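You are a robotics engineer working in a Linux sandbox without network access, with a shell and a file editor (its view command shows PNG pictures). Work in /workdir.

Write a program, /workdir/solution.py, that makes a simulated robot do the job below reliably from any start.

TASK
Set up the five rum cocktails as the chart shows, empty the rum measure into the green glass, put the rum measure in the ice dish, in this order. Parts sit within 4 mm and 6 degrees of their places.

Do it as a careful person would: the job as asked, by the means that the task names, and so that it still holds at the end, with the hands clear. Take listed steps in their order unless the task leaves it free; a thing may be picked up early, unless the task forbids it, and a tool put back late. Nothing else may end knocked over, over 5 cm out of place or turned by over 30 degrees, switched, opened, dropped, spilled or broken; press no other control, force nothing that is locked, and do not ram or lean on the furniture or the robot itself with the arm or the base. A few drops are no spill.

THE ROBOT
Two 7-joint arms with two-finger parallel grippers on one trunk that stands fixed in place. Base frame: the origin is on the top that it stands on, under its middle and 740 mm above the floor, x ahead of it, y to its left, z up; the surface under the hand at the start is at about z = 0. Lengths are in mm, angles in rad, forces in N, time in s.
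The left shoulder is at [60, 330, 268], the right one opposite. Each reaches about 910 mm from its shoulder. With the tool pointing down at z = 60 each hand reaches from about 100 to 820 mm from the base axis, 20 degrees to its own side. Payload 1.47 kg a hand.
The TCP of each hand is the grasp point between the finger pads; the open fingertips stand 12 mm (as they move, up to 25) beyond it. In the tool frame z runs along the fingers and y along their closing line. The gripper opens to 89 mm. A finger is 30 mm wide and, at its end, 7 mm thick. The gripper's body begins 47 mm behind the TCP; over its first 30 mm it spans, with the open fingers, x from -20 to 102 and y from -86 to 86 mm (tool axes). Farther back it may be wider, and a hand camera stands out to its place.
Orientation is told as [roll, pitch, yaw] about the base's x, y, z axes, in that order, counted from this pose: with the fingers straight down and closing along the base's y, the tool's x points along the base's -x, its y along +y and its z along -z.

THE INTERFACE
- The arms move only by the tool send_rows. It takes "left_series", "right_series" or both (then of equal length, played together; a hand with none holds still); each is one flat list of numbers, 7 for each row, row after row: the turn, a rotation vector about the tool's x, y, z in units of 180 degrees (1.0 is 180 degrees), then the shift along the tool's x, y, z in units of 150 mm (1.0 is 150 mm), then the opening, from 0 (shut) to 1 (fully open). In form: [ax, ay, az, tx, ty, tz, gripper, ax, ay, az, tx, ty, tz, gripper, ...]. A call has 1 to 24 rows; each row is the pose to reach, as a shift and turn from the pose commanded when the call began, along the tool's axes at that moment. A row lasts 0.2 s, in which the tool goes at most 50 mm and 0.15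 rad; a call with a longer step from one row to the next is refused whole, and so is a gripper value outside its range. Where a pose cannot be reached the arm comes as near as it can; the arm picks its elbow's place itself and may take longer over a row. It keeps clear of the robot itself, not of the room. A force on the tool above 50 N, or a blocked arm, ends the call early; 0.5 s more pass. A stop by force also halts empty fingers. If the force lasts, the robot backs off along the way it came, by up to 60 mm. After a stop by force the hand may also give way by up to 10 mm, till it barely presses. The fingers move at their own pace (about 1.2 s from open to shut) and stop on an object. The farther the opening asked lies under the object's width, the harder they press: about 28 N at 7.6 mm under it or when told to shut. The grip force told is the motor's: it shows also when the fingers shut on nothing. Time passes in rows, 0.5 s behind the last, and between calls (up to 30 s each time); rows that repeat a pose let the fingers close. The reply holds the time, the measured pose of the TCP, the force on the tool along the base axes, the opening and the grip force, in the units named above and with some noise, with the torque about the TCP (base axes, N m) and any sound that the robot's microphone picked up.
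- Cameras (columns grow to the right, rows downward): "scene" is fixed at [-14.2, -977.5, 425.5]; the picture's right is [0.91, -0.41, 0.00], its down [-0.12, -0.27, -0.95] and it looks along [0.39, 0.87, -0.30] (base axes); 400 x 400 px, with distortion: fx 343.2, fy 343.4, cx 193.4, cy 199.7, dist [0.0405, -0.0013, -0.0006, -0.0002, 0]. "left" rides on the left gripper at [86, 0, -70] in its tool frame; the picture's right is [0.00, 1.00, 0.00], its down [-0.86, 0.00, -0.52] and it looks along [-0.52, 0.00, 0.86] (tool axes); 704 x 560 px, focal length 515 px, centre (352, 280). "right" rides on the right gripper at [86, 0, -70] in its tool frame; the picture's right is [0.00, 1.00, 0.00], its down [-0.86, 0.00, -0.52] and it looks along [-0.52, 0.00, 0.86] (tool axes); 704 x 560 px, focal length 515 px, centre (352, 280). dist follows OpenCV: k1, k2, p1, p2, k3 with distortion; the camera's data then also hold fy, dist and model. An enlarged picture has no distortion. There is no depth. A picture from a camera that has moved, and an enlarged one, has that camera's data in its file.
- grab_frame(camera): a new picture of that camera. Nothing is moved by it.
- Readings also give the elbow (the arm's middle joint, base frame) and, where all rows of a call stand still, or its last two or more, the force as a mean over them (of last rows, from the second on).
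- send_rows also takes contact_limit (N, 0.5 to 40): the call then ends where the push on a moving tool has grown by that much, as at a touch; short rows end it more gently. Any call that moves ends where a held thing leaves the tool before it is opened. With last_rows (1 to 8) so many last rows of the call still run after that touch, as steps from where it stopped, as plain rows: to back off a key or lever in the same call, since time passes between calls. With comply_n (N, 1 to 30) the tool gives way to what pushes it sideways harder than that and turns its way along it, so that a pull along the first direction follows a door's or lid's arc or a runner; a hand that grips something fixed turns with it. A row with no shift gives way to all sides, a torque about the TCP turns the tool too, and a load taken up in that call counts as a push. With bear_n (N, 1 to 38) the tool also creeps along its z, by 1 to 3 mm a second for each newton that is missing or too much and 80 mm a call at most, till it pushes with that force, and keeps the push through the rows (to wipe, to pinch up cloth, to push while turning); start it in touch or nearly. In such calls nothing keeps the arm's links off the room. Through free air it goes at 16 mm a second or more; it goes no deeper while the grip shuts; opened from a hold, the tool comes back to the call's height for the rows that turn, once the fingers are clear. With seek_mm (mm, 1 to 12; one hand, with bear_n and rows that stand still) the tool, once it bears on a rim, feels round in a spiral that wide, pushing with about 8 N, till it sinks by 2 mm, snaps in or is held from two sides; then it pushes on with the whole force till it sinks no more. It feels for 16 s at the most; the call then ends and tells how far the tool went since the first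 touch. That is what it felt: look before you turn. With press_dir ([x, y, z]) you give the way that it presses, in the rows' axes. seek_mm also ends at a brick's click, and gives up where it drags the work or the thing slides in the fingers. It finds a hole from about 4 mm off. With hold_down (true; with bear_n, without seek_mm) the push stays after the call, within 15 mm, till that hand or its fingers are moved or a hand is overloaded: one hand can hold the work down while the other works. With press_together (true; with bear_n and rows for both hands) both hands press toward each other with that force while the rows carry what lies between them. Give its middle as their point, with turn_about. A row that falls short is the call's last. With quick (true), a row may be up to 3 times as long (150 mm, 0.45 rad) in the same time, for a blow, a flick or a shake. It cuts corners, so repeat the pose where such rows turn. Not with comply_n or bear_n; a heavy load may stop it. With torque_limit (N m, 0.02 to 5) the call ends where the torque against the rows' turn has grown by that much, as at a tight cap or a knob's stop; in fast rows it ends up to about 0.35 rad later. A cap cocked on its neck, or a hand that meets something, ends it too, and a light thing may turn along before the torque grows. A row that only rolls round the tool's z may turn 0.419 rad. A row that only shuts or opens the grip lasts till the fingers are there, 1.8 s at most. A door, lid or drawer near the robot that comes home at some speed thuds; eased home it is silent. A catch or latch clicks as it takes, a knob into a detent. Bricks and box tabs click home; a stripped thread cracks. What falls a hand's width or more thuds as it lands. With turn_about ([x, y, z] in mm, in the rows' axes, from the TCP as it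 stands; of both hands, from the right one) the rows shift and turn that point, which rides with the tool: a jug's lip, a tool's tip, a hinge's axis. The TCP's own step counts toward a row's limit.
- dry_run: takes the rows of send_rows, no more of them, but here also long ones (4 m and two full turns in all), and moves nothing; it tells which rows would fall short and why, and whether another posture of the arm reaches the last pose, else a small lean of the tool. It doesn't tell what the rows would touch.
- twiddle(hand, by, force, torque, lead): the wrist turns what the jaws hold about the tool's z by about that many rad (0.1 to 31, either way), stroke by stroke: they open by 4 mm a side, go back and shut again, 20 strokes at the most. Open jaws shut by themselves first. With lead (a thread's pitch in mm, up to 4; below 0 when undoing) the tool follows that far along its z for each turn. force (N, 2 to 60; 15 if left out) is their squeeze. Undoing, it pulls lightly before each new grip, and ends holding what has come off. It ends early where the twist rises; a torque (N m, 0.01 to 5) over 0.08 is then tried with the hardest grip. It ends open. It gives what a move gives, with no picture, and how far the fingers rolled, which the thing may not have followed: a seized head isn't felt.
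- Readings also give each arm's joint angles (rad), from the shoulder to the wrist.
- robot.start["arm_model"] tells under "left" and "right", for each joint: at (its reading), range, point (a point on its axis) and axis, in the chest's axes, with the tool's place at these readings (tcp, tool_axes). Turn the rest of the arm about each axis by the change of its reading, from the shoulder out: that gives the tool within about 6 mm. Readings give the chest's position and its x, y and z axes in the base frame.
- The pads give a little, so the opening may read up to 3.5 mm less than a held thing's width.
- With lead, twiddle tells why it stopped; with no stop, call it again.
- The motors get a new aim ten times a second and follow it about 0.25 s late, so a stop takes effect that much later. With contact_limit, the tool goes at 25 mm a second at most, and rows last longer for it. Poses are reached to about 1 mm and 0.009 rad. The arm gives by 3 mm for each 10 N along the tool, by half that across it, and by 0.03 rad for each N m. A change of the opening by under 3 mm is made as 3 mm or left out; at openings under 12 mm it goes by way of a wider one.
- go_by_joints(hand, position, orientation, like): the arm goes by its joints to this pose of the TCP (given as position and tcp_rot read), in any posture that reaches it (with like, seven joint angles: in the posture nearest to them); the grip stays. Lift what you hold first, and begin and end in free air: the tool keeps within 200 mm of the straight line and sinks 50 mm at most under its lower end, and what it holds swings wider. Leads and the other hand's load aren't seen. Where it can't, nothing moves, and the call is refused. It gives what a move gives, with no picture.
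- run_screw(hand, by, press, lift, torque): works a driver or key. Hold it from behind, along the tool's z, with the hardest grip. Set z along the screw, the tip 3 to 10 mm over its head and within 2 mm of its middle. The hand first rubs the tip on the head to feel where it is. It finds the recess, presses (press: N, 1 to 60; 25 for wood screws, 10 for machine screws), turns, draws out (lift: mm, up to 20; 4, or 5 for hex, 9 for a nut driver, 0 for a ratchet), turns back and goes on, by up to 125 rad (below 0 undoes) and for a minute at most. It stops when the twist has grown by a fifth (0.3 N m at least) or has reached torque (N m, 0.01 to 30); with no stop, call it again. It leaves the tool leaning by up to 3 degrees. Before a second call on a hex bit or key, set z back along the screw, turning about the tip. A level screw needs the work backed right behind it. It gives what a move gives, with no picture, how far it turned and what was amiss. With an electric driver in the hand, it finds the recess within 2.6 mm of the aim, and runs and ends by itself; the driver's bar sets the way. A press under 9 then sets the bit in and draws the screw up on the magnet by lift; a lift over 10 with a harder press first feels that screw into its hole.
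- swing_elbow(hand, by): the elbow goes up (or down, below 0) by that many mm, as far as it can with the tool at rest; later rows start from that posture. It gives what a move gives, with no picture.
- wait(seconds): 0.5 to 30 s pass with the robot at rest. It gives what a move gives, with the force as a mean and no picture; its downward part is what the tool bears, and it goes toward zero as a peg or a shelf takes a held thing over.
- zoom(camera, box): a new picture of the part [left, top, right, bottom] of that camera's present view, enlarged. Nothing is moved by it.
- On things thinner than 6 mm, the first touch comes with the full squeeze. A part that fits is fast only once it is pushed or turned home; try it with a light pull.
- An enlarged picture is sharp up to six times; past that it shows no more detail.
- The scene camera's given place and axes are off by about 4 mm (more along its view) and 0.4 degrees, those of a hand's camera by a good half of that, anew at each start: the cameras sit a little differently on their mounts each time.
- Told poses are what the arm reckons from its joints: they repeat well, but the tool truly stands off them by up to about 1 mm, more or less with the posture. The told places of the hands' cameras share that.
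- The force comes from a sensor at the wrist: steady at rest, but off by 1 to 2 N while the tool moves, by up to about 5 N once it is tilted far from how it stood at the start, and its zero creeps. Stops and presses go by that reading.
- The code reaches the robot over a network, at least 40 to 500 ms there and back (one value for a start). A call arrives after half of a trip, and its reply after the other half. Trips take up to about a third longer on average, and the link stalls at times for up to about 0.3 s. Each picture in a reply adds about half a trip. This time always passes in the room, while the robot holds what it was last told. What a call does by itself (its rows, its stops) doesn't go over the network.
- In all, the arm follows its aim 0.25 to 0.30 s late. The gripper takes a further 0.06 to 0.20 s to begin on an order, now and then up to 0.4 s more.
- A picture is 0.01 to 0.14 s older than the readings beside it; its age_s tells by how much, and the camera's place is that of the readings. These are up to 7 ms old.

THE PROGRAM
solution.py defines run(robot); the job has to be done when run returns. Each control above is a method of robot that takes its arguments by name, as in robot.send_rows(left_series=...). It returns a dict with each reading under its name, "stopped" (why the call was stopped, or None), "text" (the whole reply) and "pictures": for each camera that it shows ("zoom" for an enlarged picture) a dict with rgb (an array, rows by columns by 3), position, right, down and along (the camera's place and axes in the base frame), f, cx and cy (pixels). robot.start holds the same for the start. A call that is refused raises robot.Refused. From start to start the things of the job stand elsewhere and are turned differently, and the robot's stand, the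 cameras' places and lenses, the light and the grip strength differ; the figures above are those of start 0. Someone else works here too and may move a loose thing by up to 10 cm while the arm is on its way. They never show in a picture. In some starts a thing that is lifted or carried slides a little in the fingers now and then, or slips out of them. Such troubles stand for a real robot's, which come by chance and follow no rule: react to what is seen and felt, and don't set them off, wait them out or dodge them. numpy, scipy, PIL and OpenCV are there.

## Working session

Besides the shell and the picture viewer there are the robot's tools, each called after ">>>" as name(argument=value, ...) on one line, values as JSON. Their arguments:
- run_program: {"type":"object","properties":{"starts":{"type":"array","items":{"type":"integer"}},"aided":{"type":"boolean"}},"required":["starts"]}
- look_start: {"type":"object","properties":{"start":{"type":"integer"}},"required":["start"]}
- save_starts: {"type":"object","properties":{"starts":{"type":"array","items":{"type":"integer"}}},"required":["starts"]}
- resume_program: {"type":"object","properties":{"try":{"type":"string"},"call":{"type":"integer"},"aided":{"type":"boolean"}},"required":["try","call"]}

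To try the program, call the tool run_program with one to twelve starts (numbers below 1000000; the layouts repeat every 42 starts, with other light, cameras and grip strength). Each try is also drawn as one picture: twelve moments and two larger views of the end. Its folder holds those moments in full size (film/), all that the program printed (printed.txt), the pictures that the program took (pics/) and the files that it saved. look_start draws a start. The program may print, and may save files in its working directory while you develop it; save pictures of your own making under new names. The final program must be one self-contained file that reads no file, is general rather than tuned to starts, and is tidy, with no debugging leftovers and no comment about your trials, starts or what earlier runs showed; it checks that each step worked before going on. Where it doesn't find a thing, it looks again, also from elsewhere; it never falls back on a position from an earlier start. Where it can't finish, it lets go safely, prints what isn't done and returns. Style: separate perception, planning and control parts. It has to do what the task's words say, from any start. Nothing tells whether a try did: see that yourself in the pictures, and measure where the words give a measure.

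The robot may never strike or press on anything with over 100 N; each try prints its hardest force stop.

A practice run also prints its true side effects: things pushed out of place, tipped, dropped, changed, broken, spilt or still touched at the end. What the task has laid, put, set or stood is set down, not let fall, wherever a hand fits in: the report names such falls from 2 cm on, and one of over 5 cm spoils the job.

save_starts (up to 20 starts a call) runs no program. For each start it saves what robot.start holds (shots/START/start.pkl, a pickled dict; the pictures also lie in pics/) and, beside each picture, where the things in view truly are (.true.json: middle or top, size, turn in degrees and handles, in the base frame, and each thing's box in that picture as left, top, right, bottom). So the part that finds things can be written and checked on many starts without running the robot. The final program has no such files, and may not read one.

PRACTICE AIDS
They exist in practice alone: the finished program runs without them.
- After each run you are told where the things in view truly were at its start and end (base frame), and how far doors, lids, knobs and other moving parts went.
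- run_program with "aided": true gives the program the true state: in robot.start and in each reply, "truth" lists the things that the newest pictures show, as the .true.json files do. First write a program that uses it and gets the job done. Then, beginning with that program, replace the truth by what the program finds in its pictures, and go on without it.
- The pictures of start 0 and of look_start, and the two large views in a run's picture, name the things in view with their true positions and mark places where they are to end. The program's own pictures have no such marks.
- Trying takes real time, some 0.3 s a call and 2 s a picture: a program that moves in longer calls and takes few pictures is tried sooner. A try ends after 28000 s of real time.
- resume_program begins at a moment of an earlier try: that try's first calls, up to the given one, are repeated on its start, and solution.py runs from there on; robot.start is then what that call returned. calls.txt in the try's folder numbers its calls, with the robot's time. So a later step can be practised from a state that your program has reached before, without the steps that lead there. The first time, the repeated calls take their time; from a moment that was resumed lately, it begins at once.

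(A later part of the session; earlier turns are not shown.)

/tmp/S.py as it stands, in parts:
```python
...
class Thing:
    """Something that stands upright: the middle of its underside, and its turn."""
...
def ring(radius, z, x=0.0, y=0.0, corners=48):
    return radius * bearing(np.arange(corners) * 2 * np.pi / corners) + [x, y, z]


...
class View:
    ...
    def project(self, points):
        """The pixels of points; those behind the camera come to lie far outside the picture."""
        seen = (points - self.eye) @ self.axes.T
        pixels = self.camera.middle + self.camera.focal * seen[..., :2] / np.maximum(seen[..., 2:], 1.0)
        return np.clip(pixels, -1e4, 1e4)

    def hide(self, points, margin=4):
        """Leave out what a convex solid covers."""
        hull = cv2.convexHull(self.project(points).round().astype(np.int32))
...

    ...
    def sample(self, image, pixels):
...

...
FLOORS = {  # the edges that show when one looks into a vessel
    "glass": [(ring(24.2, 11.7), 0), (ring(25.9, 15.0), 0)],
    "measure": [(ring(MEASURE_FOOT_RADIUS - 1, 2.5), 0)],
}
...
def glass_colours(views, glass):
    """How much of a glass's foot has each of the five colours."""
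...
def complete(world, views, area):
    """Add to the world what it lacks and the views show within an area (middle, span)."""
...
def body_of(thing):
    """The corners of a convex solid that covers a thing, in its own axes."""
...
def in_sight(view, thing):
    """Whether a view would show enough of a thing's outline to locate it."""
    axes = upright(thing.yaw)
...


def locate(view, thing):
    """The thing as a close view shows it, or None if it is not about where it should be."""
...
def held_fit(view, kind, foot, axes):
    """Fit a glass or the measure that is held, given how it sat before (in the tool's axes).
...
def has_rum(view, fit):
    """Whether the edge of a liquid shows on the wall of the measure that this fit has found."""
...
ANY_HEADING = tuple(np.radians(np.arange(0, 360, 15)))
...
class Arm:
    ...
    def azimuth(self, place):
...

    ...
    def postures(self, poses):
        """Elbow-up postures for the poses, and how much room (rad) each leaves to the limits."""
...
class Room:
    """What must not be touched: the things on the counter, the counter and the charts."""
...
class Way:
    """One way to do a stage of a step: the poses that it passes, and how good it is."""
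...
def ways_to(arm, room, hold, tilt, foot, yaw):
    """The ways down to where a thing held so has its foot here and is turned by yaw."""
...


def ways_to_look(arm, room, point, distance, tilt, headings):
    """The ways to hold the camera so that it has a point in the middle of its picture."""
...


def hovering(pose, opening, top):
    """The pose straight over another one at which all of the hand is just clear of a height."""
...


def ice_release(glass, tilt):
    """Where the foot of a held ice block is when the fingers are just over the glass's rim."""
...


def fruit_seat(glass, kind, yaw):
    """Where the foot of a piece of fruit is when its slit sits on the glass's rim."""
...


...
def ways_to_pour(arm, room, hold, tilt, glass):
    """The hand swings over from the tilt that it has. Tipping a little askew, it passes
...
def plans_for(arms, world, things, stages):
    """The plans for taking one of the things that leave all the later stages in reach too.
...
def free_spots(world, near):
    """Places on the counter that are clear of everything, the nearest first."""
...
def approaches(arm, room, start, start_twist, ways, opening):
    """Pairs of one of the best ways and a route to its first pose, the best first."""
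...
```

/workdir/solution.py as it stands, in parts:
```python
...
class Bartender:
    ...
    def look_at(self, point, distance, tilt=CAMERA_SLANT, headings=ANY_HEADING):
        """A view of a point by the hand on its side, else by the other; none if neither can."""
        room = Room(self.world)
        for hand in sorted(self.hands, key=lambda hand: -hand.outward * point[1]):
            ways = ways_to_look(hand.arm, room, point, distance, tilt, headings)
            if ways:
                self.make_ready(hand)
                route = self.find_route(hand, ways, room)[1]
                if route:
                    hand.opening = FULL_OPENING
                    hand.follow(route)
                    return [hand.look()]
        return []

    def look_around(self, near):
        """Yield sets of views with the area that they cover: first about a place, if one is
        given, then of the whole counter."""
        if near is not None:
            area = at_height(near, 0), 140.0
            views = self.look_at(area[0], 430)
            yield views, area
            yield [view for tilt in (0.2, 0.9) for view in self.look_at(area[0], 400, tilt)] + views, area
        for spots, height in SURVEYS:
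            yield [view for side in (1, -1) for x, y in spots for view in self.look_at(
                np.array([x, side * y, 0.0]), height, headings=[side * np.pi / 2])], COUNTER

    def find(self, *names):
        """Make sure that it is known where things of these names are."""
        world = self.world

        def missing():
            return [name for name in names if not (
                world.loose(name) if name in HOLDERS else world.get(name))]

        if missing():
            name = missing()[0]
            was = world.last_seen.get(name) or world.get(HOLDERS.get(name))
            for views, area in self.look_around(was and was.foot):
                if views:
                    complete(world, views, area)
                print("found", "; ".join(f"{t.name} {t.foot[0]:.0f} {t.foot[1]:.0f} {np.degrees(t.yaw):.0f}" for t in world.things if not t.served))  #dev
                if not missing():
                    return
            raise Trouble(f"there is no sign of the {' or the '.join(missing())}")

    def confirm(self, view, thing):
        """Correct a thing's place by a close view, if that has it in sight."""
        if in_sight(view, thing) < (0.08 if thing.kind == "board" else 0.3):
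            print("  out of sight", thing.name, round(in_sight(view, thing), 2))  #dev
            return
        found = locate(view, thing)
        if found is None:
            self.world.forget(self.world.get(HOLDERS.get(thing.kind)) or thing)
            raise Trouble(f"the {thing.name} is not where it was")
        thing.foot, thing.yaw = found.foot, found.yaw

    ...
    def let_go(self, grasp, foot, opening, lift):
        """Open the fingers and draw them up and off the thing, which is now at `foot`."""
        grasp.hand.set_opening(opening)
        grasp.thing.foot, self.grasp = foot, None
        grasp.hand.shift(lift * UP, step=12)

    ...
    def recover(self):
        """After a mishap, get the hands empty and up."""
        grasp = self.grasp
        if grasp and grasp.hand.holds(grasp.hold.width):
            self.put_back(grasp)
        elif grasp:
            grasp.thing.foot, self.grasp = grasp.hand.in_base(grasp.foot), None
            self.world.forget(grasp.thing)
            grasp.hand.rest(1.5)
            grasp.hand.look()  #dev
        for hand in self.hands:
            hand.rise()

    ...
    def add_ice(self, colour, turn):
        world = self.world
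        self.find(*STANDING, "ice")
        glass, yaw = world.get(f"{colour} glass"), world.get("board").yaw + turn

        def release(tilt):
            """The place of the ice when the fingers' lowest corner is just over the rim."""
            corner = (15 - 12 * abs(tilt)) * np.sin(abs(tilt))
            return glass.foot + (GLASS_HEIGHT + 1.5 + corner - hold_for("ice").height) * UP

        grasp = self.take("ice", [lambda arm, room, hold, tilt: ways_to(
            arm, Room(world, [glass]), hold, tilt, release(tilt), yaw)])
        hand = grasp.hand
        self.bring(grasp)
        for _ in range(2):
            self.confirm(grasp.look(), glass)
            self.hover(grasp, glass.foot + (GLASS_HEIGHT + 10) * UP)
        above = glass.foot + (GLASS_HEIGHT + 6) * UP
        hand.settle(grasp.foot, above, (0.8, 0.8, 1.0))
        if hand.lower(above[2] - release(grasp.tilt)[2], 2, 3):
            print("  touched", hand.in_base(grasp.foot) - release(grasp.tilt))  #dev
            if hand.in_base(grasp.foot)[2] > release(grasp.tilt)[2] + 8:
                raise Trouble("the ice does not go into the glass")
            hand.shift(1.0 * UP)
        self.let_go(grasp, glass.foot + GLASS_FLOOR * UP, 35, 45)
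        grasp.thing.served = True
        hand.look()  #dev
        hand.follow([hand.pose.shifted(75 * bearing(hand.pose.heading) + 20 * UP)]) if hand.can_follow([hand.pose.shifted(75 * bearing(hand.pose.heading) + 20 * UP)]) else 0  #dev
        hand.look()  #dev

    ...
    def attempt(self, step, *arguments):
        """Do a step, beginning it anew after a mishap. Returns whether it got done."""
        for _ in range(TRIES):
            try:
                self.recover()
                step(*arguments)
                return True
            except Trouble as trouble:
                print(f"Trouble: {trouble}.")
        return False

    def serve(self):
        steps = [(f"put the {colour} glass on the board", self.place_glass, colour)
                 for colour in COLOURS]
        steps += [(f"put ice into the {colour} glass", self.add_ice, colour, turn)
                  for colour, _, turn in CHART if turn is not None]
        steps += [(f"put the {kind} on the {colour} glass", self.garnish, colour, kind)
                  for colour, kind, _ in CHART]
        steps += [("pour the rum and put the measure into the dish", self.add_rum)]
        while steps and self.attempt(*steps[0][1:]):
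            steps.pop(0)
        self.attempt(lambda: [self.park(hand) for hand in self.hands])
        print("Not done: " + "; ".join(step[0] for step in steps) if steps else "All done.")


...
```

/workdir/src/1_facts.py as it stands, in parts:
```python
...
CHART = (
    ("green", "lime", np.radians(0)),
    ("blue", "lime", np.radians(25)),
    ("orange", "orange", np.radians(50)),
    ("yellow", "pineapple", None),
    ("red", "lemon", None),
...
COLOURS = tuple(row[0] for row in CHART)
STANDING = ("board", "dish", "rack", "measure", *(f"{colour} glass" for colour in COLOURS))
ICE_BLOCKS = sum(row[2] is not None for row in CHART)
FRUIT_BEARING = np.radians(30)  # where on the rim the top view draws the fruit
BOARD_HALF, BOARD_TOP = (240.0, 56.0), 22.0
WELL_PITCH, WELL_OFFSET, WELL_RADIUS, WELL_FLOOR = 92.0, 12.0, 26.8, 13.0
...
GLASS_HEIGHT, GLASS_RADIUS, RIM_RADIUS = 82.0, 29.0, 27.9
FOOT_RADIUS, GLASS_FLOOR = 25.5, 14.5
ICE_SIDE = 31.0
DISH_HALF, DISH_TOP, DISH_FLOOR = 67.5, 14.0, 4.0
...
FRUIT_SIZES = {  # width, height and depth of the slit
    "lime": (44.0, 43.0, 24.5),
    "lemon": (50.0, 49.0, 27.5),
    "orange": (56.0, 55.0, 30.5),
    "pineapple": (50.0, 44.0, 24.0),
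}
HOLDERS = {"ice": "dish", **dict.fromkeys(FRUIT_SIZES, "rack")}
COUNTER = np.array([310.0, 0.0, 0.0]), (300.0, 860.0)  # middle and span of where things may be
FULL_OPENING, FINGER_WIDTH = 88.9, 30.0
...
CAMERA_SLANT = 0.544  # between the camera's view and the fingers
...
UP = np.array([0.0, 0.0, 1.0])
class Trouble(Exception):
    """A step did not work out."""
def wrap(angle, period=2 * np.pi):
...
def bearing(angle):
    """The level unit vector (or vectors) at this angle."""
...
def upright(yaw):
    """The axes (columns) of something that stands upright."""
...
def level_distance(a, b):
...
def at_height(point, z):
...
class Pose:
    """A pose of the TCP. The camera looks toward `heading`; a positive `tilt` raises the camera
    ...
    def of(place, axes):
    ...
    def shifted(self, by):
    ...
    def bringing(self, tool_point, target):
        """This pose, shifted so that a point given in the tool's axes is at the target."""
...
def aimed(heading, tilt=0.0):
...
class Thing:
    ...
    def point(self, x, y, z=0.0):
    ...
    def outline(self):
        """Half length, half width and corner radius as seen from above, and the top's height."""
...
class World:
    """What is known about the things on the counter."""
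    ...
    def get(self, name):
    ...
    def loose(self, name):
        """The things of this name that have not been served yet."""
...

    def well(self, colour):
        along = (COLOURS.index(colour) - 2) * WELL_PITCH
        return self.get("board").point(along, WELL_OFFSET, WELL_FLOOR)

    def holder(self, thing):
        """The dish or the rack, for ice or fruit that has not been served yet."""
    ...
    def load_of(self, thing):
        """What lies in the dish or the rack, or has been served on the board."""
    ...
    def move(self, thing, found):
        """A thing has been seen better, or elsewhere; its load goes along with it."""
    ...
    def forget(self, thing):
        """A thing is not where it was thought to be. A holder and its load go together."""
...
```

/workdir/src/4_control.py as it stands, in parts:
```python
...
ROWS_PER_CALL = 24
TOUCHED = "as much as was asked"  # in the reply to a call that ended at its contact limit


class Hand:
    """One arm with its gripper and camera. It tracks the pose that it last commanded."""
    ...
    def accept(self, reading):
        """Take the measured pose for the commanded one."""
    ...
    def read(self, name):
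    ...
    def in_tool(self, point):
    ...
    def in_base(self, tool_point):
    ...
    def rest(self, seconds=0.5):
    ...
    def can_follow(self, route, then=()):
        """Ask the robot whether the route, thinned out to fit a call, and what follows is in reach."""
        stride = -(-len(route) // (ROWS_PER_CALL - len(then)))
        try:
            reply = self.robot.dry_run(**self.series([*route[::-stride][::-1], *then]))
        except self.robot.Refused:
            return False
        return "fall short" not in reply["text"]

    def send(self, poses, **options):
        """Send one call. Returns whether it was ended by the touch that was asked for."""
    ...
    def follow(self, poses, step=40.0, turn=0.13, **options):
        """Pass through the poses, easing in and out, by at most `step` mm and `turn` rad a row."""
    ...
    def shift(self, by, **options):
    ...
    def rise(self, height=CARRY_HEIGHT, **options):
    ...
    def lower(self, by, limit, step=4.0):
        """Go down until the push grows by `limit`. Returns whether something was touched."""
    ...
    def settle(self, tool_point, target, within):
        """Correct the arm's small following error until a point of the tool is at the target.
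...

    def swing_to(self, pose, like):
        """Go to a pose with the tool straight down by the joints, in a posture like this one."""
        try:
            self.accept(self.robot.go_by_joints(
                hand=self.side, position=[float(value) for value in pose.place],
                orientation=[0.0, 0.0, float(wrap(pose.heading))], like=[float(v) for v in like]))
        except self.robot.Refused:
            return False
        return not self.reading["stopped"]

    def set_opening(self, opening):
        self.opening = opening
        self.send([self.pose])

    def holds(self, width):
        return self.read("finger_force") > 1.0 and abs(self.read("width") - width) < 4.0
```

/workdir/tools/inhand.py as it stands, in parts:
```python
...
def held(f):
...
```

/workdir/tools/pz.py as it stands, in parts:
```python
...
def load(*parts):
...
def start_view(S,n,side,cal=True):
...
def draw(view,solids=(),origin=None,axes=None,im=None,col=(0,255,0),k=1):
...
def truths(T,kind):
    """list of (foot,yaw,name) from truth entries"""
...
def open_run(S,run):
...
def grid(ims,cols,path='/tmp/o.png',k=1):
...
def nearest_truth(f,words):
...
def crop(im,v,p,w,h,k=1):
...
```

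```bash
cd /workdir; python3 - <<'E'
def sub(path,old,new,cnt=1):
    s=open(path).read(); assert s.count(old)>=1,(path,old); open(path,'w').write(s.replace(old,new,cnt))
f='src/4_control.py'
sub(f,'''TOUCHED = "as much as was asked"  # in the reply to a call that ended at its contact limit
''','''TOUCHED = "as much as was asked"  # in the reply to a call that ended at its contact limit
PARKED_JOINTS = (0.43, -1.13, -0.92, 1.96, -0.88, 1.92, 0.87)  # elbow back and out of the way
GENTLY = dict(step=18.0, turn=0.09)
''')
sub(f,'''        """Ask the robot whether the route, thinned out to fit a call, and what follows is in reach."""''',
'''        """Ask the robot whether a route, thinned out to fit a call, and more poses are in reach."""''')
s=open(f).read()
i=s.index('    def swing_to(')
s=s[:i]+'''    def set_opening(self, opening):
        self.opening = opening
        self.send([self.pose])

    def holds(self, width):
        return self.read("finger_force") > 1.0 and abs(self.read("width") - width) < 4.0

    # ---- getting about

    def find_route(self, ways, room):
        """The best of the ways that the robot agrees to, and the route to it."""
        for way, route in approaches(self.arm, room, self.pose, self.twist, ways, self.opening)[:16]:
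            if self.can_follow(route, way.poses[1:] + [way.poses[-1].shifted(-6 * UP)]):
                return way, route
        return None, None

    def travel(self, ways, room, **speed):
        """Go to the first pose of one of the ways. Returns that way's poses, or None."""
        self.rise(**speed)
        way, route = self.find_route(ways, room)
        if way:
            self.follow(route, **speed)
        return way and way.poses

    def go_by_joints(self, pose, like):
        """Go to a pose with the tool straight down, in a posture like this one."""
        try:
            self.accept(self.robot.go_by_joints(
                hand=self.side, position=[float(value) for value in pose.place],
                orientation=[0.0, 0.0, float(wrap(pose.heading))], like=[float(v) for v in like]))
        except self.robot.Refused:
            return False
        return not self.reading["stopped"]

    def swing(self, pose, like, room):
        """Swing the empty hand by the joints; that is done high up and away from the charts."""
        self.rise()
        x, y, z = self.aim_place
        if z > 300 and x < 420 and self.go_by_joints(pose, like):
            return True
        for place in np.array([(np.clip(x, 330, 400), y, 330), (370, self.outward * 200, 330),
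                               (350, self.outward * 450, 360)]):
            heading = self.arm.azimuth(place) + np.pi + np.clip(self.twist, -2.6, 2.6)
            if self.travel([Way([Pose(place, heading)])], room) and self.go_by_joints(pose, like):
                return True
        return False

    def park(self, room):
        if not self.parked:
            spot = Pose(np.array([160.0, self.outward * 700, 340.0]), -self.outward * 1.8)
            self.parked = self.swing(spot, PARKED_JOINTS, room)
            print("park refused") if not self.parked else 0  #dev

    def get_ready(self, room):
        """Come over the counter, with the elbow up."""
        if self.parked or abs(self.read("joint angles")[2]) > 0.9:
            place = np.array([350.0, self.outward * 130, 320.0])
            pose = Pose(place, self.arm.azimuth(place) + np.pi)
            self.swing(pose, self.arm.postures([pose])[0][0], room)
            self.parked = False
        self.rise()


class Grasp:
    """A thing in a hand, or about to be."""

    def __init__(self, hand, plan):
        self.hand, self.thing, self.hold, self.tilt = hand, plan.thing, plan.hold, plan.tilt
        self.foot = plan.hold.foot(plan.tilt)  # of the thing, in the tool's axes
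        self.ways = list(plan.ways)  # for each stage that is to come

    @property
    def axes(self):
        """The thing's axes in the tool's."""
        return aimed(0, self.tilt).axes.T

    def pose_for(self, foot, yaw=None):
        """The pose near the present one in which the thing stands upright with its foot here."""
        heading = self.hand.pose.heading
        if yaw is not None:
            heading += wrap(yaw - heading, self.hold.turns[1])
        return aimed(heading, self.tilt).bringing(self.foot, foot)

    def height_over(self, point):
        return self.hand.in_base(self.foot)[2] - point[2]

    def look(self):
        """A view that leaves out the held thing."""
        view = self.hand.look()
        body = self.foot + body_of(self.thing) @ self.axes.T
        view.hide(self.hand.place + body @ self.hand.axes.T)
        return view

    def inspect(self):
        """Look at the held glass or measure, and take note if it has slid in the fingers."""
        view = self.hand.look()
        fit = held_fit(view, self.thing.kind, self.foot, self.axes)
        foot = self.hand.in_tool(fit.origin) * [1, 0, 1]
        tilt = Pose.of(foot, fit.axes.T @ view.tool).tilt
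        print("  held", self.axes.T @ (foot - self.foot), round(np.degrees(tilt - self.tilt), 1), f"s{fit.support:.2f}")  #dev
        if fit.support > 0.4 and (np.linalg.norm(foot - self.foot) > 2.5 or abs(tilt - self.tilt) > 0.04):
            self.foot, self.tilt = foot, tilt
            print("  SLID")  #dev
        return view, fit

    def close(self):
        """Go down round the thing and grip it. Returns whether it is in the fingers."""
        hand, thing, hold = self.hand, self.thing, self.hold
        if hand.lower(self.height_over(thing.foot), 4):
            return False
        hand.settle(self.foot, thing.foot, (1.0, 0.6, 0.7))
        for squeeze in hold.squeezes:
            hand.set_opening(squeeze)
            if hand.holds(hold.width):
                self.foot = hand.in_tool(thing.foot) * [1, 0, 1]
                return True
            hand.set_opening(hold.opening)
        return False

    def insert(self, seat, depth, offsets, within, limit):
        """Lower the thing by `depth` till it rests in its seat. Where it lands on an edge
        instead, try again at the next of the offsets."""
        hand = self.hand
        for offset in offsets:
            hand.settle(self.foot, seat + offset + (depth + 3.5) * UP, within)
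            above = hand.pose
            touched = hand.lower(self.height_over(seat) + 4.5, limit, limit)
            print("  insert", offset, touched, hand.in_base(self.foot) - seat, hand.read("contact_force"))  #dev
            if touched and self.height_over(seat) < depth / 2:
                return
            hand.follow([above], step=5)
            if not touched:
                break
        raise Trouble(f"the {self.thing.name} does not go into its place")
'''
open(f,'w').write(s)
E
cat > src/5_job.py <<'E'


# ======================================================================================
# The job
# ======================================================================================

SURVEYS = (  # the spots of the left half over which the camera is held, and its height there
    ([(330, 70), (280, 270), (340, 470), (290, 660)], 520),
    ([(240, 100), (400, 200), (220, 420), (400, 560), (260, 700)], 440),
)
TRIES = 6


class Bartender:
    def __init__(self, robot):
        self.hands = [Hand(robot, "left"), Hand(robot, "right")]
        self.world = World()
        self.grasp = None  # of what is being carried
        self.poured = False

    def make_ready(self, hand):
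        """Get the other arm out of the way, and this one over the counter."""
        room = Room(self.world)
        for other in self.hands:
            if other is not hand:
                other.park(room)
        hand.get_ready(room)

    # ---- looking

    def look_at(self, point, distance, tilt=CAMERA_SLANT, headings=ANY_HEADING):
        """A view of a point by the hand on its side, else by the other; none if neither can."""
        room = Room(self.world)
        for hand in sorted(self.hands, key=lambda hand: -hand.outward * point[1]):
            ways = ways_to_look(hand.arm, room, point, distance, tilt, headings)
            if ways:
                self.make_ready(hand)
                hand.opening = FULL_OPENING
                if hand.travel(ways, room):
                    return [hand.look()]
        return []

    def look_around(self, near):
        """Yield sets of views with the area that they cover: first about a place, if one is
        given, then of the whole counter."""
        if near is not None:
            spot = at_height(near, 0)
            views = self.look_at(spot, 430)
            yield views, (spot, 140.0)
            yield views + self.look_at(spot, 400, 0.2) + self.look_at(spot, 400, 0.9), (spot, 140.0)
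        for spots, height in SURVEYS:
            views = []
            for side, (x, y) in product((1, -1), spots):
                spot = np.array([x, side * y, 0.0])
                views += self.look_at(spot, height, headings=[side * np.pi / 2])
            yield views, COUNTER

    def find(self, *names):
        """Make sure that it is known where the things of these names are."""
        world = self.world
        while missing := world.lacks(names):
            was = world.last_seen.get(missing[0]) or world.get(HOLDERS.get(missing[0]))
            for views, area in self.look_around(was and was.foot):
                if views:
                    complete(world, views, area)
                print("found", "; ".join(f"{t.name} {t.foot[0]:.0f} {t.foot[1]:.0f} {np.degrees(t.yaw):.0f}" for t in world.things if not t.served))  #dev
                if missing[0] not in world.lacks(names):
                    break
            else:
                raise Trouble(f"there is no sign of the {missing[0]}")

    def correct(self, view, thing):
        """Correct a thing's place by a close view. Returns whether the view shows it there."""
        if thing.kind == "board":
            for served in self.world.load_of(thing):
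                view.hide(served.foot + body_of(served) @ upright(served.yaw).T)
        found = in_sight(view, thing) and locate(view, thing)
        if found:
            self.world.move(thing, found)
        return bool(found)

    def confirm(self, view, thing):
        """Like `correct`, but a thing that should show and does not has gone missing."""
        seen = self.correct(view, thing)
        if not seen and in_sight(view, thing):
            self.world.forget(thing)
            raise Trouble(f"the {thing.name} is not where it was")
        print("  out of sight", thing.name) if not seen else 0  #dev
        return seen

    def check(self, hand, thing):
        """Make sure that a thing stands where it was let go, looking from elsewhere if need be."""
        if not self.correct(hand.look(), thing):
            middle = at_height(thing.foot, thing.outline[3])
            views = (view for tilt in (0.3, 0.0, 0.6) for view in self.look_at(middle, 260, tilt))
            if not any(self.correct(view, thing) for view in views):
                self.world.forget(thing)
                raise Trouble(f"the {thing.name} is not where it was let go")

    # ---- taking, carrying and setting down

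    def arrange(self, name, stages):
        """The best plan that the robot agrees to, with its hand made ready."""
        hands = {hand.arm: hand for hand in self.hands}
        plans = plans_for(hands, self.world, self.world.loose(name), stages)
        for plan in sorted(plans, key=lambda plan: 0.1 * hands[plan.arm].parked - plan.merit)[:10]:
            hand, room = hands[plan.arm], Room(self.world, [plan.thing])
            self.make_ready(hand)
            if all(hand.find_route(ways, room)[0] for ways in plan.ways[::-1]):
                print("plan", hand.side, plan.tilt, round(plan.merit, 2))  #dev
                return Grasp(hand, plan)
        raise Trouble(f"neither hand can do it with the {name} where it is")

    def go_on(self, grasp, **speed):
        """Go to where the next stage begins, and return its poses."""
        poses = grasp.hand.travel(grasp.ways.pop(0), Room(self.world, [grasp.thing]), **speed)
        if not poses:
            raise Trouble(f"the {grasp.hand.side} hand finds no way")
        return poses

    def take(self, name, stages, **speed):
        grasp = self.arrange(name, stages)
        hand, thing, opening = grasp.hand, grasp.thing, grasp.hold.opening
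        hand.set_opening(opening)
        self.go_on(grasp)
        for decisive in (self.world.holder(thing) or thing, thing):
            view = hand.look()
            self.confirm(view, decisive)
            if decisive is not thing:
                self.correct(view, thing)
            hand.follow([hovering(grasp.pose_for(thing.foot, thing.yaw), opening, thing.outline[3])])
        if not grasp.close():
            self.world.forget(thing)
            raise Trouble(f"the fingers do not get hold of the {name}")
        self.grasp = grasp
        hand.look()  #dev
        hand.shift(18 * UP, step=6)
        hand.rise(**speed)
        return grasp

    def bring(self, grasp, target, spot):
        """Carry the held thing to a spot over a target, looking at the target on the way down.
        `spot` is a function, as the target's place gets corrected."""
        self.go_on(grasp)
        if grasp.thing.kind in FLOORS:
            grasp.inspect()
        seen = self.confirm(grasp.look(), target)
        grasp.hand.follow([grasp.pose_for(spot())])
        (self.correct if seen else self.confirm)(grasp.look(), target)
        grasp.hand.follow([grasp.pose_for(spot())])

    def let_go(self, grasp, foot, opening, lift):
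        """Open the fingers and draw them up and off the thing, which is now at `foot`."""
        grasp.hand.set_opening(opening)
        grasp.thing.foot, self.grasp = foot, None
        grasp.hand.shift(lift * UP, step=12)

    def put_back(self, grasp):
        """Set the held thing down where it was taken, else on a free spot, else where it is."""
        hand, thing = grasp.hand, grasp.thing
        room = Room(self.world, [thing])
        for foot in [thing.foot, *free_spots(self.world, hand.place)[:5]]:
            ways = ways_to(hand.arm, room, grasp.hold, grasp.tilt, foot, thing.yaw)
            if hand.travel(ways, room, **GENTLY):
                hand.follow([grasp.pose_for(foot + 30 * UP, thing.yaw)], **GENTLY)
                hand.settle(grasp.foot, foot + 25 * UP, (0.5, 0.5, 2))
                break
        hand.lower(hand.in_base(grasp.foot)[2] + 5, 2, 3)
        self.let_go(grasp, hand.in_base(grasp.foot), grasp.hold.opening, 50)

    def recover(self):
        """After a mishap, get the hands empty and up."""
        grasp = self.grasp
        if grasp and grasp.hand.holds(grasp.hold.width):
            self.put_back(grasp)
        elif grasp:
            grasp.thing.foot, self.grasp = at_height(grasp.hand.in_base(grasp.foot), 0), None
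            self.world.forget(grasp.thing)
            grasp.hand.rest(1.5)
            grasp.hand.look()  #dev
        for hand in self.hands:
            hand.rise()

    # ---- the steps

    def place_glass(self, colour):
        """Returns the glass, standing in its well."""
        world = self.world
        self.find(*STANDING)
        glass = world.get(f"{colour} glass")
        if not glass.served and level_distance(glass.foot, world.well(colour)) > 3.5:
            grasp = self.take(glass.name, [lambda *how: ways_to(*how, world.well(colour), 0)])
            self.bring(grasp, world.get("board"), lambda: world.well(colour) + 20 * UP)
            offsets = [np.zeros(3), *ring(1.6, 0, corners=6), *ring(3.2, 0, corners=10)]
            grasp.insert(world.well(colour), BOARD_TOP - WELL_FLOOR, offsets, (0.4, 0.4, 1.5), 3.0)
            self.let_go(grasp, world.well(colour), 70, 55)
            self.check(grasp.hand, glass)
            if level_distance(glass.foot, world.well(colour)) > 3.5:
                raise Trouble(f"the {glass.name} is not in its well")
        glass.served = True
        return glass

    def add_ice(self, colour, turn):
        world, glass = self.world, self.place_glass(colour)
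        self.find("ice")
        yaw = world.get("board").yaw + turn
        grasp = self.take("ice", [lambda arm, room, hold, tilt: ways_to(
            arm, Room(world, [glass]), hold, tilt, ice_release(glass, tilt), yaw)])
        hand, release = grasp.hand, lambda: ice_release(glass, grasp.tilt)
        self.bring(grasp, glass, lambda: glass.foot + (GLASS_HEIGHT + 10) * UP)
        hand.settle(grasp.foot, glass.foot + (GLASS_HEIGHT + 6) * UP, (0.8, 0.8, 1.0))
        if hand.lower(grasp.height_over(release()), 2, 3):
            print("  touched", hand.in_base(grasp.foot) - release())  #dev
            hand.shift(1.0 * UP)
        if grasp.height_over(release()) > 9 or not hand.holds(ICE_SIDE):
            raise Trouble("the ice does not go into the glass")
        self.let_go(grasp, glass.foot + GLASS_FLOOR * UP, 35, 45)
        grasp.thing.served = True
        hand.look()  #dev

    def garnish(self, colour, kind):
        world, glass = self.world, self.place_glass(colour)
        self.find(kind)
        yaw, slit = world.get("board").yaw + FRUIT_BEARING, FRUIT_SIZES[kind][2]
        grasp = self.take(kind, [lambda arm, room, hold, tilt: ways_to(
            arm, Room(world, [glass]), hold, tilt, fruit_seat(glass, kind, yaw), yaw)])
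        self.bring(grasp, glass, lambda: fruit_seat(glass, kind, yaw) + (slit + 9) * UP)
        seat, fruit = fruit_seat(glass, kind, yaw), grasp.thing
        offsets = [shift * bearing(yaw) for shift in (0, -1, 1, -2, 2, -3, 3, -4, 4)]
        grasp.insert(seat, slit, offsets, (0.3, 0.8, 1.0), 1.5)
        self.let_go(grasp, seat, grasp.hold.opening, 28)
        fruit.yaw, fruit.served = yaw, True
        self.check(grasp.hand, fruit)

    def pour(self, grasp, glass):
        hand, poses, was = grasp.hand, self.go_on(grasp, **GENTLY), glass.foot
        self.confirm(grasp.look(), glass)
        poses = [pose.shifted(glass.foot - was) for pose in poses[1:]]
        if not hand.can_follow(poses):
            raise Trouble(f"the {hand.side} hand cannot tip the measure there")
        hand.follow(poses[:1], **GENTLY)
        has_rum(*grasp.inspect())  #dev
        for seconds in (3, 6):
            hand.follow(poses[1:], step=6, turn=0.04)
            hand.rest(seconds)
            hand.follow(poses[-2::-1], step=15, turn=0.1)
            if not has_rum(*grasp.inspect()):
                return
        raise Trouble("there is still rum in the measure")

    def add_rum(self):
        """Empty the measure into the green glass and set it in the middle of the dish."""
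        world, glass = self.world, self.place_glass("green")
        dish, measure = world.get("dish"), world.get("measure")

        def floor():
            return dish.point(0, 0, DISH_FLOOR)

        if not self.poured or level_distance(measure.foot, floor()) > 3:
            stages = [lambda *how: ways_to_pour(*how, glass), lambda *how: ways_to(*how, floor(), 0)]
            grasp = self.take("measure", stages[self.poured:], **GENTLY)
            if not self.poured:
                self.pour(grasp, glass)
                self.poured = True
            self.bring(grasp, dish, lambda: floor() + 26 * UP)
            grasp.insert(floor(), 16, [np.zeros(3)], (0.8, 0.8, 2), 2.5)
            self.let_go(grasp, floor(), grasp.hold.opening, 50)
            self.check(grasp.hand, measure)
            if level_distance(measure.foot, floor()) > 3:
                raise Trouble("the measure is not in the middle of the dish")

    def stand_clear(self):
        for hand in self.hands:
            hand.park(Room(self.world))

    def attempt(self, step, *arguments):
        """Do a step, beginning it anew after a mishap. Returns whether it got done."""
        for _ in range(TRIES):
            try:
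                self.recover()
                step(*arguments)
                return True
            except Trouble as trouble:
                print(f"Trouble: {trouble}.")
        return False

    def serve(self):
        steps = [(f"put the {colour} glass on the board", self.place_glass, colour)
                 for colour in COLOURS]
        steps += [(f"put ice into the {colour} glass", self.add_ice, colour, turn)
                  for colour, _, turn in CHART if turn is not None]
        steps += [(f"put the {kind} on the {colour} glass", self.garnish, colour, kind)
                  for colour, kind, _ in CHART]
        steps += [("pour the rum and put the measure into the dish", self.add_rum)]
        while steps and self.attempt(*steps[0][1:]):
            steps.pop(0)
        self.attempt(self.stand_clear)
        print("Not done: " + "; ".join(step[0] for step in steps) if steps else "All done.")


def run(robot):
    Bartender(robot).serve()
E
python3 - <<'E'
f='/workdir/src/1_facts.py'
s=open(f).read()
s=s.replace('''    def well(self, colour):''','''    def lacks(self, names):
        """Those of the names of which no thing is at hand."""
        return [name for name in names
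                if not (self.loose(name) if name in HOLDERS else self.get(name))]

    def well(self, colour):''')
open(f,'w').write(s)
E
python3 tools/build.py dev; python3 -c "import solution"; python3 tools/build.py final /tmp/fin.py; awk 'length>100{print FILENAME": "FNR": "length}' /tmp/fin.py | wc -l; wc -l /tmp/fin.py
```

```text
9
1691 /tmp/fin.py
```

```bash
cd /workdir; python3 - <<'E'
def sub(path,old,new,cnt=1):
    s=open(path).read(); assert s.count(old)>=1,(path,old); open(path,'w').write(s.replace(old,new,cnt))
f='src/5_job.py'
s=open(f).read()
i=s.index('        while missing := ');j=s.index('    def correct(')
s=s[:i]+'''        missing = world.lacks(names)
        if not missing:
            return
        was = world.last_seen.get(missing[0]) or world.get(HOLDERS.get(missing[0]))
        for views, area in self.look_around(was and was.foot):
            if views:
                complete(world, views, area)
            print("found", "; ".join(f"{t.name} {t.foot[0]:.0f} {t.foot[1]:.0f} {np.degrees(t.yaw):.0f}" for t in world.things if not t.served))  #dev
            if not world.lacks(names):
                return
        raise Trouble(f"there is no sign of the {' or the '.join(world.lacks(names))}")

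'''+s[j:]
open(f,'w').write(s)
sub(f,'has_rum(*grasp.inspect())  #dev','has_rum(v := hand.look(), held_fit(v, "measure", grasp.foot, grasp.axes))  #dev')
E
python3 tools/build.py final /tmp/fin.py; awk 'length>100{print FNR": "$0}' /tmp/fin.py
```

```text
273:         pixels = self.camera.middle + self.camera.focal * seen[..., :2] / np.maximum(seen[..., 2:], 1.0)
325:         """For each pixel, the offset of the clearest edge within reach, and how clear it is (0..1)."""
337:         offsets = offsets[3:-3] + 0.25 * (after - before) / np.maximum(2 * here - before - after, 1e-6)
459:     """The picture laid onto the level plane through `middle` (rows along x), and where it is clear."""
471:         along_x, along_y = (cv2.Sobel(colours, -1, *order, scale=0.25) for order in ((0, 1), (1, 0)))
1279:         for way, route in approaches(self.arm, room, self.pose, self.twist, ways, self.opening)[:16]:
1366:         if fit.support > 0.4 and (np.linalg.norm(foot - self.foot) > 2.5 or abs(tilt - self.tilt) > 0.04):
1526:             hand.follow([hovering(grasp.pose_for(thing.foot, thing.yaw), opening, thing.outline[3])])
1650:             stages = [lambda *how: ways_to_pour(*how, glass), lambda *how: ways_to(*how, floor(), 0)]
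```

```bash
cd /workdir; python3 - <<'E'
def sub(path,old,new,cnt=1):
    s=open(path).read(); assert s.count(old)>=1,(path,old); open(path,'w').write(s.replace(old,new,cnt))
f='src/2a_core.py'
sub(f,'''        pixels = self.camera.middle + self.camera.focal * seen[..., :2] / np.maximum(seen[..., 2:], 1.0)
        return np.clip(pixels, -1e4, 1e4)''','''        rays = seen[..., :2] / np.maximum(seen[..., 2:], 1.0)
        return np.clip(self.camera.middle + self.camera.focal * rays, -1e4, 1e4)''')
sub(f,'"""For each pixel, the offset of the clearest edge within reach, and how clear it is (0..1)."""','"""For each pixel, the offset of the clearest edge within reach, and its clearness."""')
sub(f,'''        offsets = offsets[3:-3] + 0.25 * (after - before) / np.maximum(2 * here - before - after, 1e-6)
''','''        sharpness = np.maximum(2 * here - before - after, 1e-6)
        offsets = offsets[3:-3] + 0.25 * (after - before) / sharpness
''')
f='src/2b_find.py'
sub(f,'"""The picture laid onto the level plane through `middle` (rows along x), and where it is clear."""','"""The picture laid onto the level plane through `middle`, and where it is clear."""')
sub(f,'''        along_x, along_y = (cv2.Sobel(colours, -1, *order, scale=0.25) for order in ((0, 1), (1, 0)))
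''','''        along_x = cv2.Sobel(colours, -1, 0, 1, scale=0.25)
        along_y = cv2.Sobel(colours, -1, 1, 0, scale=0.25)
''')
f='src/4_control.py'
sub(f,'''        for way, route in approaches(self.arm, room, self.pose, self.twist, ways, self.opening)[:16]:
''','''        options = approaches(self.arm, room, self.pose, self.twist, ways, self.opening)
        for way, route in options[:16]:
''')
sub(f,'''        if fit.support > 0.4 and (np.linalg.norm(foot - self.foot) > 2.5 or abs(tilt - self.tilt) > 0.04):
''','''        slid = np.linalg.norm(foot - self.foot) > 2.5 or abs(tilt - self.tilt) > 0.04
        if slid and fit.support > 0.4:
''')
f='src/5_job.py'
sub(f,'''            hand.follow([hovering(grasp.pose_for(thing.foot, thing.yaw), opening, thing.outline[3])])
''','''            grip = grasp.pose_for(thing.foot, thing.yaw)
            hand.follow([hovering(grip, opening, thing.outline[3])])
''')
sub(f,'''            stages = [lambda *how: ways_to_pour(*how, glass), lambda *how: ways_to(*how, floor(), 0)]
            grasp = self.take("measure", stages[self.poured:], **GENTLY)
''','''            stages = [] if self.poured else [lambda *how: ways_to_pour(*how, glass)]
            stages.append(lambda *how: ways_to(*how, floor(), 0))
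            grasp = self.take("measure", stages, **GENTLY)
''')
E
cat > /tmp/t20.py <<'E'
# offline: survey + close-up locate with the new code
import sys,time;sys.path.insert(0,'/workdir/tools')
from pz import *
S=load('1_facts','2a_core','2b_find');S.print=lambda *a:0
for run in sorted(glob.glob('/workdir/runs/02[56]_*')):
    F=open_run(S,run);G=[f for f in F.values() if 'look_at' in f['where']][:8];V=[f['view']() for f in G]
    T=[t for f in G for t in f['truth']];w=S.World();t0=time.time();S.complete(w,V,S.COUNTER)
    out=[]
    for th in w.things:
        if th.kind in S.FRUIT_SIZES:
            t=min((t for t in T if ' w' in t['name']),key=lambda t:np.hypot(*(np.array(t['centre'])-th.foot)[:2]))
            out.append(th.kind[:3]+('' if t['name'].startswith(th.kind) else '!!'+t['name']))
    print(run[-8:],out,'lacks',w.lacks(S.STANDING),len(w.loose('ice')),'%.1fs'%(time.time()-t0))
E
python3 /tmp/t20.py; python3 tools/build.py dev
```

```text
5_start6 ['ora', 'lem', 'lim', 'pin', 'lim'] lacks [] 3 18.2s
5_start9 ['ora', 'lem', 'lim', 'pin', 'lim'] lacks [] 3 17.9s
6_start1 ['ora', 'lem', 'lim', 'pin', 'lim'] lacks ['blue glass'] 3 17.7s
_start10 ['ora', 'lem', 'lim', 'pin', 'lim'] lacks [] 3 17.8s
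_start11 ['ora', 'lem', 'lim', 'pin', 'lim'] lacks [] 3 18.1s
_start12 ['ora', 'lem', 'lim', 'pin', 'lim'] lacks [] 3 17.2s
_start13 ['ora', 'lem', 'lim', 'pin', 'lim'] lacks [] 3 18.1s
_start29 ['ora', 'lem', 'lim', 'pin', 'lim'] lacks [] 3 17.6s
6_start3 ['ora', 'lem', 'lim', 'pin', 'lim'] lacks [] 3 17.3s
_start33 ['ora', 'lem', 'lim', 'pin', 'lim'] lacks [] 3 17.7s
6_start4 ['ora', 'lem', 'lim', 'pin', 'lim'] lacks [] 3 17.4s
6_start7 ['ora', 'lem', 'lim', 'pin', 'lim'] lacks [] 3 17.4s
```

```bash
cd /workdir; cat > /tmp/t21.py <<'E'
import sys,time;sys.path.insert(0,'/workdir/tools')
from pz import *
from inhand import held
S=load('1_facts','2a_core','2b_find');S.print=lambda *a:0
R={c:[] for c in S.COLOURS};ims=[]
for run in sorted(glob.glob('/workdir/runs/02[56]_*')):
    F=open_run(S,run);L=list(F.values())
    G=[f for f in L if 'look_at' in f['where']][:8];V=[f['view']() for f in G];T=[t for f in G for t in f['truth']]
    sv={}
    for foot,_,n in truths(T,'glass'):
        sc=S.glass_colours(V,S.Thing('glass',foot));k=S.COLOURS.index(n.split()[0]);sv[S.COLOURS[k]]=(sc[k],np.delete(sc,k).max())
    out=[]
    for i,f in enumerate(L):
        if f['step'][0]!='place_glass' or 'take' not in f['where'] or not held(f) or held(L[i-1]): continue
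        t,foot,_=nearest_truth(f,('glass',));c=t['name'].split()[0];k=S.COLOURS.index(c)
        vs=[L[i-2]['view'](),L[i-1]['view']()];g=S.Thing('glass',foot*[1,1,0])
        sc=S.glass_colours(vs,g);R[c].append(sc)
        out.append(f'{c[:3]} far {sv[c][0]:.2f}/{sv[c][1]:.2f} near {sc[k]:.2f}/{np.delete(sc,k).max():.2f}')
        if run.endswith('t1'): ims+= [crop(draw(v),v,foot+[0,0,40],220,220) for v in vs]
    print(run[-7:],' | '.join(out))
for c in R: print(c,np.min(R[c],0),np.max(R[c],0))
grid(ims,6)
E
python3 /tmp/t21.py
```

```text
_start6 gre far 0.42/0.19 near 0.56/0.18 | blu far 0.15/0.19 near 0.13/0.07 | ora far 0.92/0.10 near 0.87/0.13 | yel far 0.52/0.17 near 0.69/0.17 | red far 0.33/0.23 near 0.68/0.24
_start9 gre far 0.40/0.20 near 0.60/0.16 | blu far 0.42/0.13 near 0.04/0.16 | ora far 0.47/0.11 near 0.81/0.17 | yel far 0.70/0.14 near 0.75/0.14 | red far 0.51/0.15 near 0.64/0.28
_start1 gre far 0.67/0.10 near 0.42/0.08 | blu far 0.02/0.04 near 0.40/0.12 | ora far 0.74/0.09 near 0.88/0.07 | yel far 0.29/0.07 near 0.48/0.10 | red far 0.14/0.12 near 0.63/0.28
start10 gre far 0.08/0.09 near 0.53/0.21 | blu far 0.15/0.13 near 0.40/0.11 | ora far 0.89/0.07 near 0.85/0.07 | yel far 0.53/0.23 near 0.61/0.23 | red far 0.73/0.23 near 0.67/0.25
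start11 gre far 0.13/0.17 near 0.42/0.13 | blu far 0.21/0.07 near 0.33/0.12 | ora far 0.49/0.09 near 0.93/0.12 | yel far 0.62/0.19 near 0.70/0.19 | red far 0.50/0.09 near 0.35/0.14
start12 gre far 0.20/0.22 near 0.09/0.07 | blu far 0.13/0.10 near 0.32/0.16 | ora far 0.28/0.05 near 0.88/0.13 | yel far 0.51/0.16 near 0.62/0.17
start13 gre far 0.48/0.20 near 0.52/0.24 | blu far 0.35/0.17 near 0.31/0.09 | ora far 0.60/0.18 near 0.86/0.07 | ora far 0.60/0.18 near 0.86/0.07 | yel far 0.30/0.33 near 0.28/0.41 | red far 0.69/0.24 near 0.59/0.27
start29 gre far 0.70/0.11 near 0.54/0.11 | blu far 0.11/0.09 near 0.24/0.12 | ora far 0.65/0.09 near 0.90/0.10 | yel far 0.52/0.26 near 0.66/0.20 | red far 0.41/0.11 near 0.32/0.16
_start3 gre far 0.43/0.22 near 0.55/0.20 | blu far 0.08/0.10 near 0.36/0.13 | ora far 0.48/0.10 near 0.86/0.15 | yel far 0.58/0.12 near 0.67/0.16 | red far 0.52/0.25 near 0.69/0.22
start33 gre far 0.59/0.19 near 0.59/0.23 | blu far 0.33/0.13 near 0.20/0.10 | ora far 0.66/0.08 near 0.77/0.07 | yel far 0.56/0.24 near 0.53/0.23 | red far 0.71/0.21 near 0.74/0.21
_start4 gre far 0.41/0.14 near 0.38/0.11 | blu far 0.28/0.17 near 0.35/0.09 | ora far 0.55/0.10 near 0.75/0.08 | yel far 0.34/0.20 near 0.73/0.16 | red far 0.48/0.17 near 0.70/0.23
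_start7 gre far 0.47/0.21 near 0.58/0.16 | blu far 0.16/0.10 near 0.34/0.17 | ora far 0.68/0.08 near 0.76/0.09 | yel far 0.58/0.17 near 0.70/0.21 | red far 0.50/0.19 near 0.56/0.32
green [0.09 0.   0.03 0.06 0.  ] [0.6  0.02 0.13 0.24 0.01]
blue [0.   0.04 0.06 0.   0.07] [0.01 0.4  0.13 0.01 0.17]
orange [0.03 0.01 0.75 0.01 0.05] [0.04 0.02 0.93 0.09 0.17]
yellow [0.1  0.   0.03 0.28 0.  ] [0.41 0.01 0.1  0.75 0.01]
red [0.01 0.02 0.14 0.   0.32] [0.02 0.03 0.32 0.03 0.74]
```

```bash
cd /workdir; cat > /tmp/t22.py <<'E'
import sys,time;sys.path.insert(0,'/workdir/tools')
from pz import *
S=load('1_facts','2a_core','2b_find');S.print=lambda *a:0
ims=[]
for run in ['026_start1','026_start12','026_start13','026_start10']:
    F=open_run(S,run);L=list(F.values())
    G=[f for f in L if 'look_at' in f['where']][:8];V=[f['view']() for f in G];T=[t for f in G for t in f['truth']]
    gl={n.split()[0]:foot for foot,_,n in truths(T,'glass')[::-1]}
    for c in S.COLOURS:
        foot=gl[c];vs=sorted([v for v in V if v.sample(v.clear,v.project(foot[None]))[0]>.9],key=lambda v:S.level_distance(v.eye,foot))
        vs=(vs*2)[:2]
        ims+=[cv2.resize(crop(draw(v),v,foot+[0,0,35],110,110),None,fx=1.4,fy=1.4) for v in vs]
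grid(ims,10)
E
python3 /tmp/t22.py
```

```text
(no output)
```

View /tmp/o.png

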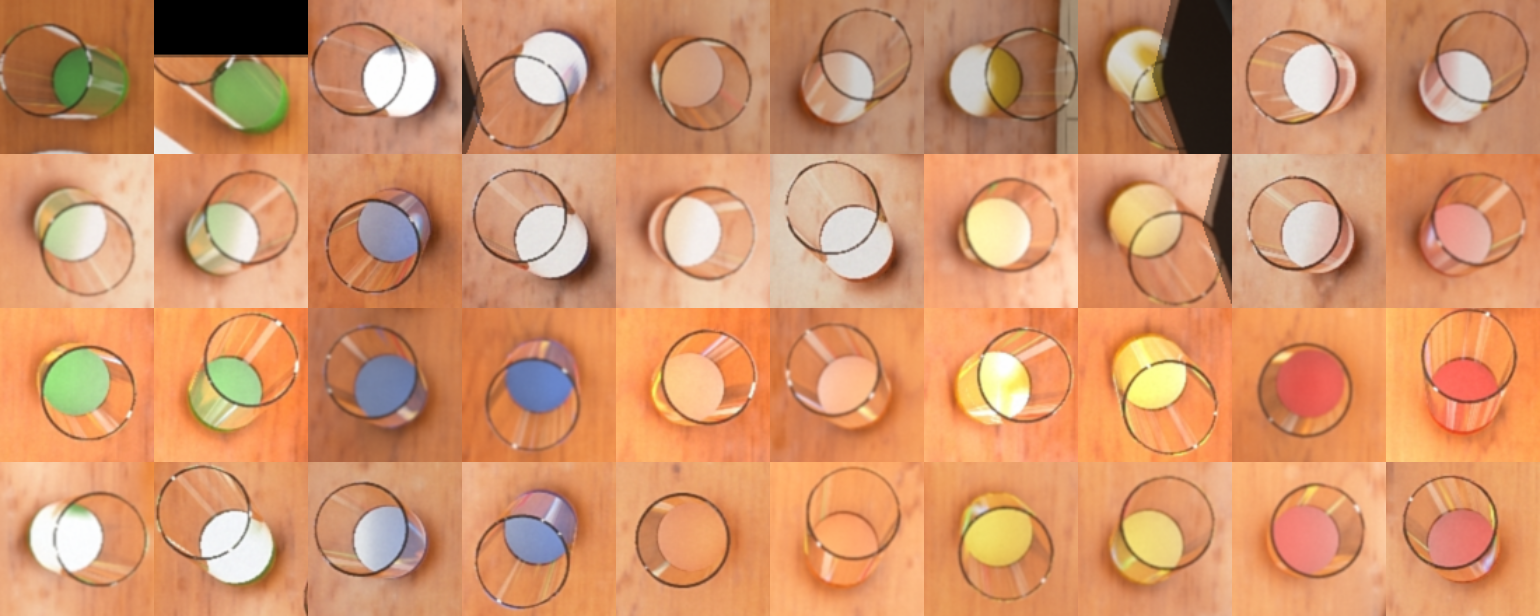

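```bash
cd /workdir; cat > /tmp/t23.py <<'E'
import sys,time;sys.path.insert(0,'/workdir/tools')
from pz import *
from inhand import held
S=load('1_facts','2a_core','2b_find');S.print=lambda *a:0
P=np.vstack([S.ring(r,13,corners=n) for r,n in((5,6),(11,14),(17,22))])
R={c:[] for c in S.COLOURS}
def add(v,T,tag):
    for foot,_,n in truths(T,'glass'):
        if foot[2]>1: continue
        px=v.project(foot+P);ok=v.sample(v.clear,px)>.99
        if ok.mean()<.8: continue
        h,s=cv2.cvtColor(v.sample(v.rgb,px)[ok][None]/255,cv2.COLOR_RGB2HSV)[0].T[:2]
        m=s>0.2
        if m.mean()>.3: R[n.split()[0]].append((np.median(S.wrap(h[m]-130,360)+130),np.median(s[m]),m.mean(),np.degrees(np.arctan2(S.level_distance(v.eye,foot),v.eye[2])),tag))
for k,run in enumerate(sorted(glob.glob('/workdir/runs/02[56]_*'))):
    F=open_run(S,run);L=list(F.values())
    for f in L:
        if f['step'][0]=='place_glass' and not held(f): add(f['view'](),f['truth'],k)
for n in range(45):
    for side in('left','right'):
        try: v=start_view(S,n,side,False)
        except Exception as e: continue
        add(v,v.truth['things'] if isinstance(v.truth,dict) else v.truth,100+n)
for c in R:
    a=np.array(R[c]);print(c,len(a),'hue',np.percentile(a[:,0],[0,1,5,25,50,75,95,99,100]).round(),'sat',np.percentile(a[:,1],[0,5,50,95]))
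    for lo,hi in((0,15),(15,30),(30,45),(45,90)):
        b=a[(a[:,3]>=lo)&(a[:,3]<hi)]
        if len(b): print('    ',lo,hi,len(b),np.percentile(b[:,0],[0,5,50,95,100]).round())
E
python3 /tmp/t23.py
```

```text
green 117 hue [ 44.  45.  54.  64.  73.  92. 101. 107. 108.] sat [0.24 0.3  0.47 0.6 ]
     0 15 23 [ 70.  84.  95. 107. 108.]
     15 30 70 [ 44.  51.  70.  99. 102.]
     30 45 24 [59. 62. 70. 83. 90.]
blue 72 hue [-28. -26. -18. 220. 224. 228. 256. 265. 267.] sat [0.22 0.22 0.29 0.42]
     0 15 14 [222. 222. 224. 229. 229.]
     15 30 50 [-28. -21. 223. 253. 263.]
     30 45 8 [-15.  75. 251. 266. 267.]
orange 139 hue [20. 20. 20. 22. 23. 24. 27. 33. 34.] sat [0.22 0.29 0.63 0.79]
     0 15 20 [21. 22. 24. 31. 34.]
     15 30 89 [20. 20. 23. 26. 34.]
     30 45 27 [20. 20. 24. 26. 28.]
     45 90 3 [23. 23. 25. 28. 28.]
yellow 132 hue [35. 36. 37. 40. 43. 46. 55. 59. 60.] sat [0.26 0.31 0.63 0.78]
     0 15 19 [42. 43. 47. 53. 55.]
     15 30 85 [35. 37. 42. 57. 60.]
     30 45 20 [37. 38. 44. 49. 54.]
     45 90 8 [38. 38. 42. 49. 50.]
red 159 hue [ 4.  4.  6.  8. 10. 12. 15. 17. 17.] sat [0.23 0.29 0.59 0.71]
     0 15 39 [ 4.  5. 10. 14. 14.]
     15 30 76 [ 5.  6. 11. 15. 17.]
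     30 45 39 [ 7.  8. 10. 16. 17.]
     45 90 5 [ 9.  9. 12. 14. 14.]
```

```bash
cd /workdir; python3 - <<'E'
s=open('/tmp/t23.py').read()
s=s.replace("P=np.vstack([S.ring(r,13,corners=n) for r,n in((5,6),(11,14),(17,22))])","P=np.vstack([S.ring(r,13,corners=n) for r,n in((5,6),(11,14),(16,22),(20,28))])")
s=s.replace("        if ok.mean()<.8: continue\n","""        Q=foot+P;at=Q+(v.eye-Q)*((82-13)/(v.eye[2]-13));ok&=np.hypot(*(at-foot)[:,:2].T)<25
        if ok.sum()<8: continue
""")
open('/tmp/t23b.py','w').write(s)
E
python3 /tmp/t23b.py
```

```text
green 72 hue [ 70.  74.  85.  92.  95. 100. 105. 107. 108.] sat [0.24 0.25 0.5  0.6 ]
     0 15 23 [ 90.  91.  96. 106. 108.]
     15 30 49 [ 70.  82.  94. 103. 107.]
blue 54 hue [219. 219. 222. 224. 226. 228. 232. 235. 238.] sat [0.21 0.25 0.35 0.46]
     0 15 14 [223. 223. 224. 229. 229.]
     15 30 40 [219. 221. 226. 232. 238.]
orange 81 hue [20. 20. 20. 21. 23. 24. 27. 30. 33.] sat [0.27 0.39 0.66 0.82]
     0 15 22 [21. 22. 23. 29. 33.]
     15 30 59 [20. 20. 22. 25. 27.]
yellow 85 hue [38. 38. 39. 41. 44. 46. 56. 60. 60.] sat [0.28 0.3  0.6  0.8 ]
     0 15 19 [41. 43. 46. 54. 55.]
     15 30 66 [38. 39. 43. 59. 60.]
red 93 hue [-4. -3.  4.  6.  7.  9. 10. 12. 14.] sat [0.21 0.33 0.59 0.74]
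     0 15 34 [ 4.  4.  7. 10. 14.]
     15 30 59 [-4.  5.  7. 10. 12.]
```

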